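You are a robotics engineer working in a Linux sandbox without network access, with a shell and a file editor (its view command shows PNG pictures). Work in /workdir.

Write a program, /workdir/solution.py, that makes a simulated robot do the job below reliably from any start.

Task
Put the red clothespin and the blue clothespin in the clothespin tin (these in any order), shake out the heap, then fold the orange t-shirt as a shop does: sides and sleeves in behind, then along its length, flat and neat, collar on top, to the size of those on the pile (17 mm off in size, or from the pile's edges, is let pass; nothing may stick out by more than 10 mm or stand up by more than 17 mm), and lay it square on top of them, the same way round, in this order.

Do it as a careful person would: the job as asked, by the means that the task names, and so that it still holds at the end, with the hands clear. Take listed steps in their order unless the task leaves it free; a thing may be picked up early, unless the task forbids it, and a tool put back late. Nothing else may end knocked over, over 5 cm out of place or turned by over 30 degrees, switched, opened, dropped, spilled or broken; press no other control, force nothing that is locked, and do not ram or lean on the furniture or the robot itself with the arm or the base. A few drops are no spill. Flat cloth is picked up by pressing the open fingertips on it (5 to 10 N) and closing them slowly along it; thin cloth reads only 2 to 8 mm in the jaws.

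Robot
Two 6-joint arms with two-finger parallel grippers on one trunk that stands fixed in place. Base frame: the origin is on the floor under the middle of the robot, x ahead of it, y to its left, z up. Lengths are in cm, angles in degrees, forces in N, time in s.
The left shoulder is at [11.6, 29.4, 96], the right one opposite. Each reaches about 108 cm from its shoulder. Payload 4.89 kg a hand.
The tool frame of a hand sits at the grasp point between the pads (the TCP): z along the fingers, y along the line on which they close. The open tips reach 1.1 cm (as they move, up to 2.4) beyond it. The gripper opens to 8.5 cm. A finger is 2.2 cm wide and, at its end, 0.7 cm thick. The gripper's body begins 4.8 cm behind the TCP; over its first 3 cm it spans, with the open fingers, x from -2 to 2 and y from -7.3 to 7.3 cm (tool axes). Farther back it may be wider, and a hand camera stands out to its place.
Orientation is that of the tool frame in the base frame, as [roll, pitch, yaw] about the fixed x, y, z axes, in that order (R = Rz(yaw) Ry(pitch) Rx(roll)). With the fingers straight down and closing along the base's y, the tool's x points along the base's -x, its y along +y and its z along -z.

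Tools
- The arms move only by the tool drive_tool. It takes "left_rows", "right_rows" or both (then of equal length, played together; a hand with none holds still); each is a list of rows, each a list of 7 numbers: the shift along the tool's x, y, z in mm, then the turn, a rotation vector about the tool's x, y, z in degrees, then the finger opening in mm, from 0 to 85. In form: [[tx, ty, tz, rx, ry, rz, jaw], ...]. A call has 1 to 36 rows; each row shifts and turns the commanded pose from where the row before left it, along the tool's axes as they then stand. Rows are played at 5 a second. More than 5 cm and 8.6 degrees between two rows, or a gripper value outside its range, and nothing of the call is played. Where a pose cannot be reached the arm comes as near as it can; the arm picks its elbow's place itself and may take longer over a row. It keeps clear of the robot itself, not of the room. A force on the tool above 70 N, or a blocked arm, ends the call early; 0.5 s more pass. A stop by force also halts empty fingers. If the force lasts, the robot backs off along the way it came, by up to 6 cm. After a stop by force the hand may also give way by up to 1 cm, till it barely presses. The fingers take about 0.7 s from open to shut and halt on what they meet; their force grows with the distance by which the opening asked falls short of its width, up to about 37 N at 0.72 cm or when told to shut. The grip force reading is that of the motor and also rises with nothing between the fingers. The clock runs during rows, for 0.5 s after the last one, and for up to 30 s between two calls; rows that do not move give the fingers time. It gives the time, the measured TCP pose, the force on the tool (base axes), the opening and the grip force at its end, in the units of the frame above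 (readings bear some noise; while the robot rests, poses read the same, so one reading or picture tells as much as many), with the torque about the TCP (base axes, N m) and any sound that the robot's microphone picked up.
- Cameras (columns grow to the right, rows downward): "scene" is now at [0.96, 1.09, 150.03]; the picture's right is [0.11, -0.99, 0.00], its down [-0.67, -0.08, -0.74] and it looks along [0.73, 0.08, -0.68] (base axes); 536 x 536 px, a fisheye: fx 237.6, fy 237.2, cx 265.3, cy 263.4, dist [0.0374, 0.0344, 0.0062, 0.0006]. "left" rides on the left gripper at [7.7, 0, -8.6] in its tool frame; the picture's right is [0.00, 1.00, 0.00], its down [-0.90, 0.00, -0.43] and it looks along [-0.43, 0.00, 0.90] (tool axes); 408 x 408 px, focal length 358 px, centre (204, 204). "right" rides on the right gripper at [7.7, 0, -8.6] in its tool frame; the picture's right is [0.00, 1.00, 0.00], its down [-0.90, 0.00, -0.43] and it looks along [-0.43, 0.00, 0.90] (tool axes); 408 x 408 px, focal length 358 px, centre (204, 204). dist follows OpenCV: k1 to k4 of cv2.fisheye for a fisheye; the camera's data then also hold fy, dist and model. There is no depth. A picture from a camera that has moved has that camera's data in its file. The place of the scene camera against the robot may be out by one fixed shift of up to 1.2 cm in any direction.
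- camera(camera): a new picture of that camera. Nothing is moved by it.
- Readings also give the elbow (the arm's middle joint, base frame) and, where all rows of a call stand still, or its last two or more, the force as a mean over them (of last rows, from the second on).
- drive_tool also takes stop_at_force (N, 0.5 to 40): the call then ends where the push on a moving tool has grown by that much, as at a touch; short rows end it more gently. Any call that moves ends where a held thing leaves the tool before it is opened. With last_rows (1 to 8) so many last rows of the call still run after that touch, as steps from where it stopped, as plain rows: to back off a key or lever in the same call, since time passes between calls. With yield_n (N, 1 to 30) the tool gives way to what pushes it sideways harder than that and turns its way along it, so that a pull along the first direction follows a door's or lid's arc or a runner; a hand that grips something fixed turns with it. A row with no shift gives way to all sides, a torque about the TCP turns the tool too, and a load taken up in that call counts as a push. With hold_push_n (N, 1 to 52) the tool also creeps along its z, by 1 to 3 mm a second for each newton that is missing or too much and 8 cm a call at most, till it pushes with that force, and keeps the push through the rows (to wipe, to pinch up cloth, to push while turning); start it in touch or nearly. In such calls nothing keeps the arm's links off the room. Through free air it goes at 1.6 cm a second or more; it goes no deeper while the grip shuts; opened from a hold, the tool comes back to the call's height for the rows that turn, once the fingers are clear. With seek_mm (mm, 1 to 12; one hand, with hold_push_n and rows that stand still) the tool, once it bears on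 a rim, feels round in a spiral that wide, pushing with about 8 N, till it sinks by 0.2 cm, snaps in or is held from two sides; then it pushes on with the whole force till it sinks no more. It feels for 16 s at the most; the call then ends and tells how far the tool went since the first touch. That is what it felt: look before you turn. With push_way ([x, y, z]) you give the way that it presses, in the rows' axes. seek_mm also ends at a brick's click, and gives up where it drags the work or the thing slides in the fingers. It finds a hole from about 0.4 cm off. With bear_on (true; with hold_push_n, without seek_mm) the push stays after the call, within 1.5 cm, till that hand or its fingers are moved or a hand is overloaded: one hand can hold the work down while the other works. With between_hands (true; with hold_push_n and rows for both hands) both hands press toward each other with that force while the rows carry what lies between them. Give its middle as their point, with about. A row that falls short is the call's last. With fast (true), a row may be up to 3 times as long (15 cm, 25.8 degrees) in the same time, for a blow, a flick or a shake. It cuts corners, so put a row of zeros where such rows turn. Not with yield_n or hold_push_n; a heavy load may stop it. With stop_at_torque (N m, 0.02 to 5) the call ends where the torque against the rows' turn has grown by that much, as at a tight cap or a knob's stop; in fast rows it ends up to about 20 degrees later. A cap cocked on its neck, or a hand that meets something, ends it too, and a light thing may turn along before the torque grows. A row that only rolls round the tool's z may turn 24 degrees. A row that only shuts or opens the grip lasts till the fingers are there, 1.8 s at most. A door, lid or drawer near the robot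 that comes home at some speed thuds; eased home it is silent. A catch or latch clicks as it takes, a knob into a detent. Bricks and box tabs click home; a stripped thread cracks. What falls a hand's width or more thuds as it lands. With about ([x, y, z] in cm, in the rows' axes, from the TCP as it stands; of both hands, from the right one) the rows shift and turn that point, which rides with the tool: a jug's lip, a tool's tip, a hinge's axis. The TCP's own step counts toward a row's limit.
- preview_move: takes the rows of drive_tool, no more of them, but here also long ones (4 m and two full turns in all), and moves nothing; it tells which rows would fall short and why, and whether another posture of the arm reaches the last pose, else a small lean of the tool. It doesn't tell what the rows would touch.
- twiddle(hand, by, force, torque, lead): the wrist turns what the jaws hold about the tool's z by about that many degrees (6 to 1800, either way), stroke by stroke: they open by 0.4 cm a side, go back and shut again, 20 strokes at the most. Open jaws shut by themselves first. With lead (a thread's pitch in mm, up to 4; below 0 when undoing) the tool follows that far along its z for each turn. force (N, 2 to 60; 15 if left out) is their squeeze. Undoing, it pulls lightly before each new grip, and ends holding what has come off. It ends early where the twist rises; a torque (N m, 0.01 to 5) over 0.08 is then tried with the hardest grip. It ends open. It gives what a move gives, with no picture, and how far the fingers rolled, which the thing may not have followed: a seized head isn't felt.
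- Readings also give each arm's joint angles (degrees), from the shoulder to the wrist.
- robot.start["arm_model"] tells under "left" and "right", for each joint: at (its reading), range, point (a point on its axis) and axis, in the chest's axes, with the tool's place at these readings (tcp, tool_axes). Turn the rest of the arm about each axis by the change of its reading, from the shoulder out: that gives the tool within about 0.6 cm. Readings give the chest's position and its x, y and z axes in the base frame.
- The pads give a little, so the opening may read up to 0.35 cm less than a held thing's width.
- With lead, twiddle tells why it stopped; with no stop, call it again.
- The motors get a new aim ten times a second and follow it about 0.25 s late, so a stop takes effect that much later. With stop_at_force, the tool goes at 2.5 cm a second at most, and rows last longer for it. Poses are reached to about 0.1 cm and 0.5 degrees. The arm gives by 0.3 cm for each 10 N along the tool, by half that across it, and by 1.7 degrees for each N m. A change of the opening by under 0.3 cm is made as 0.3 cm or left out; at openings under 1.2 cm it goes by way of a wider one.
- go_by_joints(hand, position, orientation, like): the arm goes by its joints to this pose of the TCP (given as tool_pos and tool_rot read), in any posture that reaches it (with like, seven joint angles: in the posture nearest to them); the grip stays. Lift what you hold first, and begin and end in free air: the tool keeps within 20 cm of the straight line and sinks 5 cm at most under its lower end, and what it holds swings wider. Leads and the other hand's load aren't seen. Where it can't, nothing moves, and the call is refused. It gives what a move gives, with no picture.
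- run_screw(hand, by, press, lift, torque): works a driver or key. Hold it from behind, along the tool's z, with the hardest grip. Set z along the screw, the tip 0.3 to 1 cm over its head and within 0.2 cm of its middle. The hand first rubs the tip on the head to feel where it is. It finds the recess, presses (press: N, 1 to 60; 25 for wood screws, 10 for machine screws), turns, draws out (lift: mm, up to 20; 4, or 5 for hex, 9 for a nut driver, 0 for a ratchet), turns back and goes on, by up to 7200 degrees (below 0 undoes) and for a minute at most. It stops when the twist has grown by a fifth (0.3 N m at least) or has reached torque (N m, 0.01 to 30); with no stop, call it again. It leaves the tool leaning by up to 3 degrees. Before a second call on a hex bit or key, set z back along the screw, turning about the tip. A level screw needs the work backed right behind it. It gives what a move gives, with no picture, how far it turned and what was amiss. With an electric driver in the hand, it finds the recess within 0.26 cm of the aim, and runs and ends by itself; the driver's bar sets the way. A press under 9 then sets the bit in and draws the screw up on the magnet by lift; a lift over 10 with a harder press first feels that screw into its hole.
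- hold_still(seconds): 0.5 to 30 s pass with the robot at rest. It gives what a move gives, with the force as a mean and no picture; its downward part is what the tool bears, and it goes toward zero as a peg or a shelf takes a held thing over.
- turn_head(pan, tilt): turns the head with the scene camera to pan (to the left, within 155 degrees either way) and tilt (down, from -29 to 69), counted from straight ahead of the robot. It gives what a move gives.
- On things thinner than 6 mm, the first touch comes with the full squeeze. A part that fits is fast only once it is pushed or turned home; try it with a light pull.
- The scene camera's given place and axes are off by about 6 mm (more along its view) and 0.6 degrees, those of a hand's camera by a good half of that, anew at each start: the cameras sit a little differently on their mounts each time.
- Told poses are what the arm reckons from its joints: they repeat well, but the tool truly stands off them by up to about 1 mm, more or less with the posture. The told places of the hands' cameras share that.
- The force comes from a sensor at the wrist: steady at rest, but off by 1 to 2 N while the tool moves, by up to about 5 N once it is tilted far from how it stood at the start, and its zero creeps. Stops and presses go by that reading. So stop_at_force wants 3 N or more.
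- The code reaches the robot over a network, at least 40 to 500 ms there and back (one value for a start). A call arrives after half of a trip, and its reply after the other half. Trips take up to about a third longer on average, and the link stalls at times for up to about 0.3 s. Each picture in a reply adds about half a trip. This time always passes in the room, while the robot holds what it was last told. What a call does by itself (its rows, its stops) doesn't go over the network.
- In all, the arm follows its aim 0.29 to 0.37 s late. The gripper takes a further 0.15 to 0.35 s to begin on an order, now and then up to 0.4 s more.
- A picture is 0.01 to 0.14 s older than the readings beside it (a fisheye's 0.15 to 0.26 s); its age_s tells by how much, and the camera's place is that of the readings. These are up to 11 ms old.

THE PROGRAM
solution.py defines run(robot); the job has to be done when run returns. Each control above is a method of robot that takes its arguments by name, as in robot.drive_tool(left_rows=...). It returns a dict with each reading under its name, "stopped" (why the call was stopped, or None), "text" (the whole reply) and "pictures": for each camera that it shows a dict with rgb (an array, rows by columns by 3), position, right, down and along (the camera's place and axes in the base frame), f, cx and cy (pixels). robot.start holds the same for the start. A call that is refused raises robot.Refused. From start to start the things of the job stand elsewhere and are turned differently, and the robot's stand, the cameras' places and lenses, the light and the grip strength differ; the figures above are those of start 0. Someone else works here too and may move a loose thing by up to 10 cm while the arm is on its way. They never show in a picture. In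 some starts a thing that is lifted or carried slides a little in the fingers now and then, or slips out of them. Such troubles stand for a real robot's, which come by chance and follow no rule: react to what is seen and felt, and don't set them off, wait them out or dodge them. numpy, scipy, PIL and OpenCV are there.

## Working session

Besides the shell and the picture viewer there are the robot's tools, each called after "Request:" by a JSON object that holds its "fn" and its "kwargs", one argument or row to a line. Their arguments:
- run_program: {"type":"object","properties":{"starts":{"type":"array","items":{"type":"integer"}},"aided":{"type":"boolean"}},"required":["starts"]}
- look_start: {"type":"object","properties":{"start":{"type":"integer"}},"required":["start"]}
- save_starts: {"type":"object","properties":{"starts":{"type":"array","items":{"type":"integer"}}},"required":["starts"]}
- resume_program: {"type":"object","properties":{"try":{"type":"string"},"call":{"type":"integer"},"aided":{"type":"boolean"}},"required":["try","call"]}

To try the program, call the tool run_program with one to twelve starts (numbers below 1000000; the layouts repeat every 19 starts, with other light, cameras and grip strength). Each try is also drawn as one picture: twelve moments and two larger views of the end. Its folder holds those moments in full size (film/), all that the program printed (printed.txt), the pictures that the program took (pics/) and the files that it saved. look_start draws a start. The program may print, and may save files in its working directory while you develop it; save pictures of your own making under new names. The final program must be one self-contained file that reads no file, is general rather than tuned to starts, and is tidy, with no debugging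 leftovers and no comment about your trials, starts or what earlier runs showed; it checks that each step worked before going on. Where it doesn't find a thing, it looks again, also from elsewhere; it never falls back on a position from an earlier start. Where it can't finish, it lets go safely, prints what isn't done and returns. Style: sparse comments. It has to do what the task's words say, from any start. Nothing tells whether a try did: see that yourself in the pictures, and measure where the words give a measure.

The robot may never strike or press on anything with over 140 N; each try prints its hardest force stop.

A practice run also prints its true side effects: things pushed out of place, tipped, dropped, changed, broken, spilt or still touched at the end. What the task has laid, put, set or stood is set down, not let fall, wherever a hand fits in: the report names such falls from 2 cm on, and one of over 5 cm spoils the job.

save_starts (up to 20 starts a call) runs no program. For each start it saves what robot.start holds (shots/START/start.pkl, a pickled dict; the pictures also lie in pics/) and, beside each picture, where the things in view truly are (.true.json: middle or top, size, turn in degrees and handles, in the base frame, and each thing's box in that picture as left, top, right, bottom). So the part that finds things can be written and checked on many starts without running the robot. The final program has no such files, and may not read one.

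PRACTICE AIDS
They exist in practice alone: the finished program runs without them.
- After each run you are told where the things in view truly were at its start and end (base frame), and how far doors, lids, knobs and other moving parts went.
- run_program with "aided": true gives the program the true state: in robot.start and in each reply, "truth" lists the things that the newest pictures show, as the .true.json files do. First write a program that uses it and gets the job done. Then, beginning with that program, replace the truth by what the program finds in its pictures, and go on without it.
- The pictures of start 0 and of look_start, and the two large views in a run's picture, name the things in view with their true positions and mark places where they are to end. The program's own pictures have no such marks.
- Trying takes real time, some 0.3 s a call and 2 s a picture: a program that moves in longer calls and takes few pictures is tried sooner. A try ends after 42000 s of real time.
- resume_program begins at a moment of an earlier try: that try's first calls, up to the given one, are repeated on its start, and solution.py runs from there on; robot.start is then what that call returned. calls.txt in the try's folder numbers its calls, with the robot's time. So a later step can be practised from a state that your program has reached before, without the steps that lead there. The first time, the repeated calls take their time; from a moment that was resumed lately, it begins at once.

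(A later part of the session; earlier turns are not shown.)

```bash
cd /workdir/dev; cat src/20_sight.py src/30_hands.py
```

```text
# Half the shirt's outline: along it from the hem, and across from its middle.
HEM, ARMPIT, CUFF_LOW, CUFF, SHOULDER, COLLAR_BASE, COLLAR = np.array(
    [(0, 16), (24.8, 16), (22.5, 19.2), (30.4, 25.7), (38.4, 14.7), (42, 7.2), (43.4, 6)])
HALF = np.array([(0, 0), HEM, ARMPIT, CUFF_LOW, CUFF, SHOULDER, COLLAR_BASE, COLLAR, (42.3, 3.5), (41.9, 0)])
PILE_HEIGHT = 4.5


def square_to(v):
    """The direction a quarter turn to the left."""
    return np.stack([-v[..., 1], v[..., 0]], -1)


def placed(points, pose):
    along = way(pose[2])
    return pose[:2] + np.asarray(points, float) @ np.array([along, square_to(along)])


def local(points, pose):
    along = way(pose[2])
    return (np.asarray(points, float) - pose[:2]) @ np.array([along, square_to(along)]).T


def resampled(loop, spacing, smooth=1):
    """Evenly spaced points of a closed line, with their outward normals."""
    loop = loop if cv2.contourArea(loop.astype(np.float32), True) > 0 else loop[::-1]
    loop = np.vstack([loop, loop[:1]])
    run = np.r_[0, np.cumsum(np.linalg.norm(np.diff(loop, axis=0), axis=1))]
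    marks = np.arange(spacing / 2, run[-1], spacing)
    points = np.stack([np.interp(marks, run, values) for values in loop.T], -1)
    return points, square_to(unit(np.roll(points, smooth, 0) - np.roll(points, -smooth, 0)))


def outline_of(mask, grid):
    loop = max(cv2.findContours(mask.astype(np.uint8), cv2.RETR_EXTERNAL, cv2.CHAIN_APPROX_NONE)[0], key=len)
    edge, normal = resampled(ndimage.gaussian_filter1d(grid.place(loop[:, 0, ::-1]), 1, axis=0, mode="wrap"), 0.4, 2)
    return edge + 0.5 * grid.cell * normal, normal


PATTERN = np.vstack([HALF, HALF[-2:0:-1] * [1, -1]])
PATTERN_AREA = cv2.contourArea(PATTERN.astype(np.float32))
SEAM, SEAM_NORMAL = resampled(PATTERN, 0.8)


def orange(rgb):
    red, blue, _ = tints(rgb)
    return (red > 0.3) & (red - blue > 0.7) & (blue < -0.1 - 0.3 * red)


class Sight:
    """The shirt's outline on a level plane: what every picture that shows a place takes for cloth."""

    grid = Grid((52, *TABLE[1:]))

    def __init__(self, pictures, height=0.3):
        grid = self.grid
        cloth, plain, shown = np.ones(grid.shape, bool), np.zeros(grid.shape, bool), np.zeros(grid.shape, bool)
        self.rgb = np.zeros((*grid.shape, 3), np.float32)  #dbg
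        for picture in pictures:
            rgb, seen = grid.view(picture, height)
            self.rgb[seen] = np.where(shown[seen, None], (self.rgb[seen] + rgb[seen]) / 2, rgb[seen])  #dbg
            rgb = cv2.GaussianBlur(rgb, (0, 0), 0.7)
            dyed = orange(rgb) & seen
            parts = blobs(morph(dyed, cv2.MORPH_OPEN, 2), 25 / grid.cell ** 2)
            near = morph(morph(sum(parts, np.zeros(grid.shape)), cv2.MORPH_CLOSE, 22), cv2.MORPH_DILATE, 2)
            inside = morph(near, cv2.MORPH_ERODE, 3)
            cloth &= ~seen | (near & dyed) | (inside & (tints(rgb)[0] > -0.03))
            plain |= dyed
            shown |= seen
        found = blobs(morph(cloth & shown, cv2.MORPH_OPEN, 1), 60 / grid.cell ** 2)
        if not found:
            raise Trouble("the t-shirt is not in view")
        self.mask = ndimage.binary_fill_holes(found[0])
        self.points = grid.xy[self.mask]
        self.middle, self.area = self.points.mean(0), len(self.points) * grid.cell ** 2
        self.depth = grid.cell * (ndimage.distance_transform_edt(self.mask) - ndimage.distance_transform_edt(~self.mask))
        self.ink = grid.xy[morph((self.depth > 0.7) & cloth & ~plain, cv2.MORPH_OPEN, 1)]
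        self.whole = not (morph(self.mask, cv2.MORPH_DILATE, 2) & ~shown).any()
        self.edge, self.normal = outline_of(self.mask, grid)
        self.tree = spatial.cKDTree(np.c_[self.edge, 2 * self.normal])

    def misfit(self, pose):
        """For each point of the pattern's outline, how far the nearest edge of like direction is, and which."""
        return self.tree.query(np.c_[placed(SEAM, pose), 2 * placed(SEAM_NORMAL, pose * [0, 0, 1])])

    def refined(self, pose):
        for reach in (3, 2, 2, 1.5, 1.2, 1, 1, 1):
            distance, nearest = self.misfit(pose)
            points, normal = placed(SEAM, pose), self.normal[nearest]
            weight = np.exp(-0.5 * (distance / reach) ** 2)[:, None]
            rows = weight * np.c_[normal, np.radians((square_to(points - pose[:2]) * normal).sum(1))]
            misses = weight[:, 0] * ((self.edge[nearest] - points) * normal).sum(1)
            pose = pose + np.linalg.solve(rows.T @ rows + 0.02 * np.eye(3), rows.T @ misses)
        return pose

    def beyond(self, pose):
        """The area of cloth that lies outside the pattern."""
        corners = np.round(self.grid.cells(placed(PATTERN, pose))[:, ::-1]).astype(np.int32)
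        rest = cv2.polylines(cv2.fillPoly(self.mask.astype(np.uint8), [corners], 0), [corners], True, 0, 10)
        return rest.sum() * self.grid.cell ** 2

    def fits(self):
        """Poses (hem's middle, heading to the collar) at which the pattern follows the edge, best first."""
        guesses = []
        for angle in range(0, 360, 6):
            spin = np.array([0, 0, angle])
            i, j = np.nonzero(self.normal[::2] @ placed(SEAM_NORMAL, spin).T > 0.96)
            shifts = self.edge[::2][i] - placed(SEAM, spin)[j] - self.middle
            votes = ndimage.gaussian_filter(np.histogram2d(*shifts.T, 100, [(-50, 50)] * 2)[0], 1)
            peaks = np.argwhere((votes == ndimage.maximum_filter(votes, 7)) & (votes > 0.8 * votes.max()))
            guesses += [(votes[tuple(peak)], np.r_[self.middle + peak - 49.5, angle]) for peak in peaks]
        scored = []
        for _, pose in sorted(guesses, key=lambda guess: -guess[0])[:30]:
            pose = self.refined(pose)
            if all(np.abs(placed(PATTERN, pose) - placed(PATTERN, other)).max() > 3 for _, other in scored):
                scored.append((0.8 * np.exp(-self.misfit(pose)[0] ** 2).sum() - 0.1 * self.beyond(pose), pose))
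        return sorted(scored, key=lambda fit: -fit[0])


def extent(edge, angle):
    """The rectangle round an outline: its pose (middle of the near end, heading), length and width."""
    points = local(edge, np.array([0, 0, angle]))
    low, high = points.min(0), points.max(0)
    return np.r_[placed((low[0], (low[1] + high[1]) / 2), np.array([0, 0, angle])), angle], *(high - low)


def side_line(edge, pose, side, start, end):
    """Slope and offset of the straight line along one side of an outline, in the pose's axes."""
    along, across = local(edge, pose).T
    chosen = (along > start) & (along < end) & (side * across > 3)
    if chosen.sum() < 8:
        raise Trouble("the cloth has no straight side")
    return stats.siegelslopes(across[chosen], along[chosen])[:2]


def squared(edge, angle):
    """The rectangle round a folded shirt that runs with its two sides."""
    pose, length, _ = extent(edge, angle)
    slope = np.mean([side_line(edge, pose, side, 0.12 * length, 0.8 * length)[0] for side in (1, -1)])
    return extent(edge, angle + np.degrees(np.arctan(slope)))


def find_pile(picture):
    """The top shirt of the pile: its pose (middle of the fold, heading to the collar), length and width, or None."""
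    grid = Grid()
    rgb, seen = grid.view(picture, PILE_HEIGHT - 1.1)
    red, blue, _ = tints(cv2.GaussianBlur(rgb, (0, 0), 0.7))
    found = blobs(morph((blue - red > 0.42) & (blue > 0.05) & seen, cv2.MORPH_CLOSE, 2), 150 / grid.cell ** 2)
    if not found:
        return None
    edge = outline_of(ndimage.binary_fill_holes(found[0]), grid)[0]
    _, sides, angle = cv2.minAreaRect(edge.astype(np.float32))
    ends = [squared(edge, wrap(angle + 90 * (sides[0] < sides[1]) + half)) for half in (0, 180)]

    def notch(end):
        along, across = local(edge, end[0]).T
        return end[1] - along[np.abs(across) < 1.5].max()

    return max(ends, key=notch)


MAX_YAW = 150.0
PINCH_FORCE = 5.5
STRETCH = 2.0
LEAN_STEPS = sorted((10.0 * np.array(step) for step in itertools.product(range(-9, 10), repeat=2)), key=np.linalg.norm)


def heel(rot):
    """From the lowest edge of the fingertips to their middle."""
    return 1.1 * rot[:, 0] * np.clip(rot[2, 0] / 0.15, -1, 1)


def yaw_of(rot):
    return attitude(rot)[2]


def lean_of(rot):
    """The way in which the tips lean, as long as the lean in degrees."""
    return unit(rot[:2, 2]) * np.degrees(np.arccos(np.clip(-rot[2, 2], -1, 1)))


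class Hands(Rig):
    """What the hands can do with cloth."""

    def leaning(self, hand, tip, yaw, least=0):
        """A waypoint at this yaw that leans outward just enough to reach the place."""
        arm = self.arms[hand]
        for lean in range(least, 76, 5):
            rot = fingers_down(np.clip(yaw, -MAX_YAW + 15, MAX_YAW - 15), lean, heading(tip[:2] - arm.foot))
            if arm.reaches(tip + [1.5, 0, 1], rot):
                break
        return tip, rot

    def survey(self, middle=(78, 10), height=46, level=0.3):
        """The shirt as both hand cameras see it, from either side."""
        x = min(middle[0], 70 + 0.7 * (46 - height))
        y = np.clip(middle[1], -10, 22)
        self.travel({h: (*self.leaning(h, above((x, y + SIDE[h] * max(0.45 * height, 15)), height), -90 * SIDE[h]), 85) for h in HANDS})
        sight = Sight([self.look(h) for h in HANDS], level)
        show(self, sight)  #dbg
        return sight

    def pinch_poses(self, hand, xy, closing, yaw=0.0, care=0.6):
        """Poses with both fingertips level on the place, each with its cost.

        The best is upright, near the given yaw, and closes along the given heading; `care` weighs that last wish.
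        """
        arm, choices = self.arms[hand], []
        out = xy - arm.foot
        for off in range(-180, 180, 15):
            turned = wrap(closing - 90 + off + 10) - 10
            for lean in range(-48, 49, 8):
                if abs(turned) <= (MAX_YAW if care < 1 else 182) and np.linalg.norm(out) < 94 + 0.45 * lean * (way(turned) @ unit(out)):
                    cost = 0.7 * abs(lean) + care * abs(wrap(off, 180)) + 0.3 * max(abs(turned - yaw) - 45, 0)
                    choices.append((cost, turned, lean))
        for cost, turned, lean in sorted(choices):
            rot = fingers_down(turned, lean)
            tip = above(xy) + heel(rot)
            balls = arm.balls(tip, rot)
            if balls is not None and arm.reaches(tip + 7 * UP, rot):
                yield cost, (tip, rot), balls

    def pinch_plans(self, grips):
        """Poses for the grips at which the arms keep off each other, best first."""
        choices = [list(itertools.islice(self.pinch_poses(h, *grip), 60 if len(grips) > 1 else 1)) for h, grip in grips.items()]
        for chosen in sorted(itertools.product(*choices), key=lambda pair: sum(c[0] for c in pair)):
            if len(chosen) == 1 or gap(chosen[0][2], chosen[1][2]) > 4:
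                yield {h: c[1] for h, c in zip(grips, chosen)}

    def plan_pinch(self, grips):
        return next(self.pinch_plans(grips), None)

    def leans(self, hand, tip, yaw, wanted):
        """Poses at a place that the arm reaches, the nearest to the wanted lean of the tips first."""
        arm = self.arms[hand]
        for off in LEAN_STEPS:
            lean = np.linalg.norm(wanted + off)
            rot = fingers_down(yaw, lean, heading(wanted + off)) if lean < 67 else None
            if rot is not None and np.linalg.norm(tip[:2] - 26 * rot[:2, 2] - arm.foot) < 95:
                balls = arm.balls(tip, rot)
                if balls is not None and arm.reaches(tip + [0.4, 0, 1], rot):
                    yield off @ off, (tip, rot), balls

    def plan_pair(self, wishes):
        """Poses of both hands as near to their wishes (place, yaw, lean) as the arms allow, or None."""
        for count in (2, 25):
            choices = [list(itertools.islice(self.leans(h, *wishes[h]), count)) for h in HANDS]
            for left, right in sorted(itertools.product(*choices), key=lambda pair: pair[0][0] + pair[1][0]):
                if gap(left[2], right[2]) > 4.5:
                    return {"left": left[1], "right": right[1]}
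        return None

    def plan_route(self, poses, wishes):
        """Clear routes from the poses through a row of wishes for each hand, or None."""
        routes = {h: [] for h in HANDS}
        for pair in zip(wishes["left"], wishes["right"]):
            found = self.plan_pair(dict(zip(HANDS, pair)))
            if found is None:
                return None
            for hand in HANDS:
                routes[hand].append(found[hand])
        return routes if self.clear(routes, poses, 2.5) else None

    def pressed(self, hand, force):
        """Where to command a hand that touches the table so that it presses with this force."""
        return self.tip(hand) + self.give(hand) + UP * np.clip((self.force(hand)[2] - force) * GIVE, -0.35, 0.6)

    def stroke(self, places, openings, still=(0, 0), thickness=0, lifts=(), **options):
        """Runs the jaws through the openings, one a row; the finger that lies toward `still` stays in place.

        The slight sway keeps the rows from waiting for the fingers.
        """
        tracks = {}
        for hand, tip in places.items():
            rot = self.pose(hand)[1]
            follow = np.r_[rot[:2, 1] * np.clip(2 * rot[:2, 1] @ still, -1, 1), -abs(rot[2, 1])] / 20
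            before = np.maximum([self.jaw[hand], *openings], thickness)
            track = [(tip + 0.04 * (-1) ** i * rot[:, 0] + (before[0] - before[i]) * follow, rot, jaw) for i, jaw in enumerate(openings)]
            tracks[hand] = track + [(track[-1][0] + lift * UP, rot, V.get("lifted", openings[-1])) for lift in lifts]
        self.play(tracks, **options)

    def hover(self, poses, opening):
        """Brings the hands over their places; a hand that has none, and holds nothing, makes way."""
        goals = {h: (*self.lifted(h, *pose), opening) for h, pose in poses.items()}
        if not any(self.holds(h) for h in HANDS):
            self.travel({h: goals.get(h, self.rest(h)) for h in HANDS})
        elif self.move({h: [goal] for h, goal in goals.items()}):
            raise Trouble("the arms are in each other's way")

    def close_on_cloth(self, hands, opening, **how):
        openings = [*np.arange(opening, 12, -5.5), *V.get("shut", (0, 0, 0))]
        self.stroke({h: self.pressed(h, PINCH_FORCE) for h in hands}, openings, **how, **V.get("how", {}))

    def pinch(self, poses, opening, deeper, **how):
        """Presses the open fingertips on the cloth and closes them along it; a hand that stays empty tries deeper in."""
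        self.hover(poses, opening)
        for heights in ((4.2,), (3, 3, 3), (3, 3, 3)):
            self.move({h: [(tip + z * UP, rot, opening) for z in (*heights, 1.5, 0.4, 0)] for h, (tip, rot) in poses.items()})
            if V.get("peek"): [self.look(h) for h in poses]  #dbg
            self.close_on_cloth(poses, opening, **how)
            if V.get("peek"): [self.look(h) for h in poses]  #dbg
            poses = {h: (tip + np.r_[deeper[h], 0], rot) for h, (tip, rot) in poses.items() if not self.holds(h)}
            for key in ("shut", "how", "lifted"): V.pop(key, None)  #dbg
            if not poses:
                return
            print("MISSED", list(poses))  #dbg
            opening += 4
        raise Trouble("the cloth is not in the fingers")

    def let_go(self, hands, smooth=False):
        """Opens the fingers; done on the cloth, that smooths out the pinch."""
        if smooth:
            self.move({h: [(above(self.tip(h), heel(self.pose(h)[1])[2] + 0.1),)] for h in hands}, step=0.6)
            self.stroke({h: self.pressed(h, 3) for h in hands}, (0, 14, 22, 30, 30))
        else:
            self.stroke({h: self.tip(h) for h in hands}, (26, 26))

    def carry(self, routes, **options):
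        """Moves what the hands hold, and makes sure that they still do."""
        stopped = self.move(routes, **options)
        if not all(self.holds(h) for h in routes):
            raise Trouble("the cloth slipped from the fingers")
        if stopped and "stop_at_force" not in options:
            raise Trouble(stopped)

    def pull_taut(self):
        """Draws the hands apart until the cloth is straight between them; gives their distance."""
        line = self.tip("left") - self.tip("right")
        room = (56 - np.linalg.norm(line)) / 2
        self.carry({h: [(self.tip(h) + SIDE[h] * room * unit(line),)] for h in HANDS}, step=0.5, stop_at_force=3)
        return np.linalg.norm(self.tip("left") - self.tip("right")) - STRETCH

    def shake(self, places):
        swings = [np.array([-3.0, 0, -2.0]) * k for k in (0, 2, 2, 0, 0, 2, 2, 0, 0)]
        self.play({h: [(tip + swing, self.pose(h)[1], 0) for swing in swings] for h, tip in places.items()}, fast=True)
        if not all(self.holds(h) for h in places):
            raise Trouble("the cloth slipped from the fingers")


def show(rig, sight, pose=None, marks=(), text=""):  #dbg
    im = np.clip(sight.rgb, 0, 255).astype(np.uint8); px = lambda xy: np.round(sight.grid.cells(np.asarray(xy)[..., :2])[..., ::-1]).astype(np.int32)  #dbg
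    if pose is not None:  #dbg
        for p, d in zip(px(placed(SEAM, pose)), sight.misfit(pose)[0]): cv2.circle(im, tuple(map(int, p)), 1, (0, 255, 0) if d < 1 else (255, 0, 255), -1)  #dbg
    for xy, closing, *_ in marks: cv2.polylines(im, [px([xy + 1.4 * way(closing), xy - 1.4 * way(closing)])], 0, (0, 255, 255), 2)  #dbg
    cv2.putText(im, "%.0fs A%.0f %s" % (rig.now["t"], sight.area, text), (130, 75), 0, 0.55, (255, 255, 0), 1)  #dbg
    cv2.imwrite("top_%03d.png" % rig.shots, im[55:, 20:420, ::-1] if sight.middle[1] > -8 else im[55:, 190:, ::-1]); print("SIGHT", rig.shots, round(sight.area), sight.whole, text, flush=True)  #dbg
```

```bash
cd /workdir/dev; cat src/40_unfold.py
```

```text
FLAT = np.array([74.0, -10.5, 90.0])
DRAG = 10.0
TOP_EDGE = unit(SHOULDER - CUFF)
OPENING = 26.0


def on_side(point, side):
    return np.asarray(point) * [1, side]


def inset(sight, xy, depth):
    """The place nearest to xy that lies so deep inside the cloth's edge."""
    inner = sight.grid.xy[np.abs(sight.depth - min(depth, sight.depth.max())) < 0.15]
    inner = inner[inner[:, 0] > TABLE[0] + 1.8]
    if not len(inner):
        raise Trouble("the t-shirt is not on the table")
    return inner[np.argmin(np.linalg.norm(inner - xy, axis=1))]


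def into_cloth(sight, xy):
    return unit(sight.points[np.linalg.norm(sight.points - xy, axis=1) < 5].mean(0) - xy)


def tip_grip(sight, tip, depth=1.3):
    """A pinch across a tip of the cloth."""
    inward = into_cloth(sight, tip)
    return inset(sight, tip + 1.5 * depth * inward, depth), heading(inward) + 90


def side_grips(sight, pose, side):
    """Pinches on one side of the shirt: the left hand's at the sleeve's end, the right hand's at the hem."""
    edge = on_side(local(sight.edge, pose), side)
    grips = {}
    for hand, corner, along, outward in (("left", CUFF, TOP_EDGE, (0.1, 1)), ("right", HEM, np.array([1.0, 0]), (-0.8, 0.6))):
        found = edge[np.argmin(np.linalg.norm(edge - corner - 5 * np.array(outward), axis=1))]
        xy = inset(sight, placed(on_side(found + 2 * along, side), pose), 1.4)
        grips[hand] = (xy, pose[2] + heading(on_side(along, side)) + 90)
    return grips


def take(hands, sight, poses):
    deeper = {h: 1.5 * into_cloth(sight, (tip - heel(rot))[:2]) for h, (tip, rot) in poses.items()}
    hands.pinch(poses, OPENING, deeper, lifts=(1.5, 4.5))


def lay_in_line(hands, hand):
    """Lets the shirt hang from one hand and lays it along the table's edge, lowest point first."""
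    yaw = yaw_of(hands.pose(hand)[1])
    start, end, height = ((72, -8), (68, 47), 54) if hand == "left" else ((70, 28), (66, -12), 42)
    top = hands.leaning(hand, above(start, height), yaw)
    idle = OTHER[hand]
    if not hands.clear({hand: [top]}, margin=8):
        hands.move({idle: [(hands.tip(idle) + 4 * UP,), hands.rest(idle)]})
    hands.carry({hand: [top]})
    hands.shake({hand: top[0]})
    hands.carry({hand: [hands.leaning(hand, above(end, 2), yaw)]})
    hands.let_go([hand])


def take_crossed(hands, sight, wishes, twist):
    """Pinches the nearer point and carries it round the other one, until the other hand gets at that."""
    near, far = sorted(HANDS, key=lambda h: wishes[h][0][0])
    pivot = wishes[far][0]
    radius = min(np.linalg.norm(wishes[near][0] - pivot), 28)
    first = hands.plan_pinch({near: wishes[near]})
    if first is None:
        raise Trouble("the t-shirt is out of reach")
    resting = hands.rest(far)
    for _, pose, _ in itertools.islice(hands.pinch_poses(far, *wishes[far]), 0, 40, 4):
        for angle in range(20, 91, 10):
            aside = hands.leaning(near, above(pivot + radius * way(180 - SIDE[near] * angle), 6), yaw_of(first[near][1]) + twist / 2)
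            route = {far: [(), hands.lifted(far, *pose), pose], near: [aside]}
            if aside[0][0] > TABLE[0] - 4 and hands.clear(route, {far: resting, **first}, 4):
                take(hands, sight, first)
                hands.carry({near: [aside]})
                take(hands, sight, {far: pose})
                return {far: pose, **first}
    raise Trouble("the t-shirt is out of reach")


def take_two(hands, sight, grips):
    """Pinches with both hands; gives their yaws once the line between them runs across the robot."""
    twist = wrap(90 - heading(grips["left"][0] - grips["right"][0]))
    wishes = {h: (*grips[h], -60 * SIDE[h] - twist) for h in HANDS}
    poses = hands.plan_pinch(wishes) if abs(twist) < 105 else None
    if poses:
        take(hands, sight, poses)
    else:
        print("CROSSED", round(twist))  #dbg
        poses = take_crossed(hands, sight, wishes, twist)
    return {h: yaw_of(poses[h][1]) + twist for h in HANDS}


def hang_from_two(hands, yaws, x, height, tilt=0.0):
    """Lifts the shirt by both hands, pulls it straight and shakes it; gives the distance of the hands."""
    line = hands.tip("left") - hands.tip("right")
    span, middle = np.linalg.norm(line), (hands.tip("left") + hands.tip("right"))[:2] / 2
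    start = {h: yaw_of(hands.pose(h)[1]) for h in HANDS}

    def at(hand, share, apart):
        level, rise = way(share * tilt)
        arm = SIDE[hand] * apart / 2 * np.r_[level * way(heading(line) + share * wrap(90 - heading(line))), rise]
        return above(middle + share * ((x, 7) - middle), 5 + share * (height - 5)) + arm

    routes = {h: [hands.leaning(h, at(h, u, span), start[h] + u * (yaws[h] - start[h])) for u in (0.33, 0.67)] for h in HANDS}
    for h in HANDS:
        routes[h].append((at(h, 1, span), hands.leaning(h, at(h, 1, span) + [2, 0, 2], yaws[h])[1]))
    hands.carry(routes)
    span = hands.pull_taut()
    print("SPAN", span)  #dbg
    hands.shake({h: at(h, 1, span) for h in HANDS})
    return span


def lay_inward(hands, yaws, span):
    stops = ((96, 7, 36), (63, 10, 1.5))
    hands.carry({h: [hands.leaning(h, above((x, y + SIDE[h] * span / 2), z), yaws[h]) for x, y, z in stops] for h in HANDS})
    hands.let_go(HANDS)


def spread(hands, sight, grips):
    """Shakes the shirt out between both hands and lays it toward the robot."""
    yaws = take_two(hands, sight, grips)
    lay_inward(hands, yaws, hang_from_two(hands, yaws, 96, 36))


def lay_sideways(hands, sight, grips, full_span):
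    """Shakes the shirt out by one side and draws it over the table's edge, collar to the left; tells what came of it.

    If it comes to lie face up, or was not held by its very corners, it is drawn on until its other side can be taken.
    """
    yaws = take_two(hands, sight, grips)
    tilt = V.get("tilt", 4)
    span = hang_from_two(hands, yaws, 68, 48, tilt)
    if span > 39:
        lay_inward(hands, yaws, span)
        return "spread"

    def at(x, height, slant, apart=span, hanging=False, aside=0.0):
        length, lead = apart * way(slant)
        right = above((x, FLAT[1] + 2 + aside + np.clip(33 - span, -4, 4) / 2), height)
        places = {"left": right + ((0, length, lead) if hanging else (lead, length, 0)), "right": right}
        return {h: hands.leaning(h, places[h], yaws[h] - slant) for h in HANDS}

    x, slant, eased = FLAT[0] + 15.3, V.get("slant", 14), max(span - 1.5, min(span, 30))
    steps = [at(50, 42, tilt, hanging=True), at(50, 4, tilt, hanging=True), at(60, 3, tilt), at(x - 4, 3, tilt), at(x, 1, slant, eased)]
    hands.carry({h: [step[h] for step in steps] for h in HANDS}, step=4.8)
    sight = Sight([hands.look("scene")])
    to_turn = span < full_span or face_up(sight, FLAT)
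    print("LAID", face_up(sight, FLAT), sight.points[:, 0].min().round(1), to_turn)  #dbg
    if to_turn and sight.points[:, 0].min() < TABLE[0] + 2:
        hands.carry({h: [place] for h, place in at(x + DRAG, 1.5, slant + 3, eased, aside=-1.5).items()})
    hands.let_go(HANDS, smooth=not to_turn)
    return "turn" if to_turn else "side"


def matched(sight, pose, start, end, side):
    """The share of a stretch of the pattern's outline that the cloth's edge follows."""
    distance = sight.misfit(pose)[0]
    points = on_side(SEAM, side)
    between = np.linalg.norm(points - start, axis=1) + np.linalg.norm(points - end, axis=1) < np.linalg.norm(end - start) + 0.3
    return np.mean(distance[between] < 1.3)


def face_up(sight, pose):
    """Whether the print shows on the chest."""
    return np.sum(np.linalg.norm(sight.ink - placed((26, 0), pose), axis=1) < 9) * sight.grid.cell ** 2 > 3


def open_sides(sight, fits):
    """Sides of the shirt that can be told by a flat sleeve or by the hem, as (pose, side), best first.

    The side by which it will come to lie face down counts more.
    """
    sides = []
    for score, pose in fits[:6]:
        beyond = sight.beyond(pose)
        hem = min(matched(sight, pose, on_side(HEM, -1), HEM, 1), max(matched(sight, pose, HEM, HEM + (12, 0), side) for side in (1, -1)))
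        for side in (1, -1):
            cuff, top = matched(sight, pose, CUFF_LOW, CUFF, side), matched(sight, pose, CUFF, COLLAR_BASE, side)
            corner, pit, sleeve = sight.grid.read(sight.depth, placed(on_side([HEM, ARMPIT + (-4.5, 1.5), CUFF], side), pose))
            by_sleeve = min(cuff, top) > 0.35 and score + 20 * (cuff + top) > 64 and corner > -10 and pit < -0.6 and beyond < 60
            by_hem = hem > 0.78 and score > max(28, fits[0][0] - 4) and beyond < 110 and sleeve > -10
            by_body = score > max(48, fits[0][0] - 1) and sight.area > 0.72 * PATTERN_AREA
            print("   side", round(score), pose.round(), side, "cuff %.2f top %.2f hem %.2f corner %.1f pit %.1f sleeve %.1f beyond %.0f" % (cuff, top, hem, corner, pit, sleeve, beyond), by_sleeve, by_hem, by_body) if cuff + top > 0.8 or hem > 0.7 or score == fits[0][0] else 0  #dbg
            if by_sleeve or by_hem or by_body:
                turns_down = (side > 0) == face_up(sight, pose) and min(corner, sleeve) > -4
                sides.append((score + 20 * (cuff + top + by_sleeve) + (corner + sleeve) / 2 + turns_down * (70 if by_body else 10), pose, side))
    return [(pose, side) for _, pose, side in sorted(sides, key=lambda entry: -entry[0])]


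def lies_ready(sight, pose, leeway):
    """Whether the shirt lies flat and face down with its collar to the left; the near sleeve may hang."""
    outline = placed(SEAM, pose)
    misses = np.abs(sight.grid.read(sight.depth, outline))
    at_neck = misses[(SEAM[:, 0] > SHOULDER[0]) & (np.abs(SEAM[:, 1]) < 11)].max()
    body = misses[(outline[:, 0] > TABLE[0] + 1) & (SEAM[:, 0] < CUFF_LOW[0] - 2)]
    sleeve = sight.grid.read(sight.depth, placed((31, -20), pose))[0]
    placed_well = abs(wrap(pose[2] - FLAT[2])) < 14 and np.abs(placed((20, 0), pose) - placed((20, 0), FLAT)).max() < 5
    if placed_well: print("   ready?", pose.round(1), "neck %.1f body %.2f %.2f sleeve %.1f" % (at_neck, body.mean(), body.max(), sleeve), face_up(sight, pose))  #dbg
    return placed_well and not face_up(sight, pose) and sleeve > 0 and max(at_neck / 1.5, body.mean() / 0.8, body.max() / 3) < leeway


def tips_of(sight):
    """The corners of the outline's hull."""
    return cv2.approxPolyDP(cv2.convexHull(sight.edge.astype(np.float32)), 1.5, True)[:, 0].astype(float)


def farthest(some, others):
    """The two points that lie farthest apart, the left one first."""
    return sorted(max(itertools.product(some, others), key=lambda pair: np.linalg.norm(pair[0] - pair[1])), key=lambda xy: -xy[1])


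def lay_down(hands):
    """Lays whatever the hands still hold on the middle of the table, and opens them."""
    holding = [h for h in HANDS if hands.holds(h)]
    if holding:
        middle = np.mean([hands.tip(h) for h in holding], 0)
        stops = [above((70, 14), 30), above((84, 14), 3)] if middle[2] > TABLE_Z + 4 or middle[0] < 75 else [above(middle, 2)]
        idle = [h for h in HANDS if h not in holding]
        if idle:
            hands.let_go(idle)
            hands.move({h: [(hands.tip(h) + 4 * UP,), hands.rest(h)] for h in idle})
        hands.move({h: [hands.leaning(h, hands.tip(h) - middle + stop, yaw_of(hands.pose(h)[1])) for stop in stops] for h in holding})
    if min(hands.jaw.values()) < 4:
        hands.let_go(HANDS)


def put_down(hands):
    """After a slip, lays the shirt in line if one hand still has it; gives the hands that held it."""
    holding = [h for h in HANDS if hands.holds(h)]
    if len(holding) == 1:
        hands.let_go([OTHER[holding[0]]])
        with contextlib.suppress(Trouble):
            lay_in_line(hands, holding[0])
    lay_down(hands)
    return holding


def next_move(hands, sight, fits, moves, held):
    """What to do with the shirt next, and by which grips.

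    Hung from any point, its lowest point is a corner. Hung from two corners, it shows a whole side.
    """
    def in_reach(grips):
        return all(hands.plan_pinch({h: grip}) for h, grip in grips.items())

    if sum(move in ("side", "turn") for move in moves[-6:]) < 6 and moves[-2:] != ["side", "failed"]:
        for side in open_sides(sight, fits):
            grips = side_grips(sight, *side)
            cuff, hem = (grips[h][0] for h in HANDS)
            again = moves[-1:] == ["turn"] and np.linalg.norm((cuff + hem) / 2 - np.mean(held, 0)) < 14
            if np.linalg.norm(cuff - hem) > 15 and not again and in_reach(grips):
                return "side", grips
    tips = tips_of(sight)
    fresh = [tip for tip in tips if all(np.linalg.norm(tip - xy) > 10 for xy in held)] or list(tips)
    ends = farthest(fresh, fresh)
    across = moves[-1:] != ["line"] and float(np.linalg.norm(ends[0] - ends[1])) > 29
    ends = ends if across else farthest(fresh, tips)
    grips = {h: tip_grip(sight, end) for h, end in zip(HANDS, ends)}
    worn = moves[-2 - across:] == ["spread"] * (2 + across) or moves[-2:] == ["spread", "failed"]
    if len(moves) > 1 and not worn and (across or np.linalg.norm(ends[0] - ends[1]) > 34) and in_reach(grips):
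        return "spread", grips
    fresh.sort(key=lambda tip: -min(np.linalg.norm(tip - xy) for xy in held or [sight.middle]))
    depth = 3.0 if sight.area < 0.23 * PATTERN_AREA else 1.3
    grips = next(filter(in_reach, ({h: tip_grip(sight, tip, depth)} for h in HANDS for tip in fresh)), None)
    if grips is None:
        raise Trouble("the t-shirt is out of reach")
    return "line", grips


def shake_out(hands):
    """Works the shirt open until it lies ready for folding; gives its sight and pose."""
    middle, held, moves = (80, 6), [], []
    for _ in range(V.get("rounds", 18)):
        sight = hands.survey(middle)
        if not sight.whole and moves[-1:] != ["turn"]:
            sight = hands.survey(sight.middle)
        fits = sight.fits() if sight.area > 0.4 * PATTERN_AREA else []
        if moves[-1:] in (["side"], ["turn"]):
            fits = sorted(((score + 8 * (abs(wrap(pose[2] - FLAT[2])) < 25), pose) for score, pose in fits), key=lambda fit: -fit[0])
        if fits and lies_ready(sight, fits[0][1], 1 + V.get("leeway", 0.25) * max(moves.count("side") - 1, 0)):
            return sight, fits[0][1]
        if time.time() - T0 > V.get("wall", 1e9): break  #dbg
        move, grips = next_move(hands, sight, fits, moves, held)
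        show(hands, sight, fits[0][1] if move == "side" else None, grips.values(), move)  #dbg
        if V.get("shuts"): V.update(V["shuts"].pop(0)); print("SHUT", {key: V.get(key) for key in ("shut", "how", "lifted")})  #dbg
        moves.append(move)
        try:
            if move == "side":
                full_span = 30.5 + 1.5 * moves[-3:-1].count("side") if moves[-2:-1] != ["turn"] else 27
                moves[-1] = lay_sideways(hands, sight, grips, full_span)
            elif move == "spread":
                spread(hands, sight, grips)
            else:
                take(hands, sight, hands.plan_pinch(grips))
                lay_in_line(hands, *grips)
            held = [hands.tip(h)[:2] for h in grips]
        except Trouble as trouble:
            print("Taking hold anew:", trouble)
            laid = put_down(hands)
            moves.append("line" if len(laid) == 1 else "failed")
            held = [hands.tip(h)[:2] for h in laid] or [xy for xy, _ in grips.values()]
        middle = (70, 22) if moves[-1] == "line" else (78, 10)
    raise Trouble("the t-shirt did not come to lie open")
```

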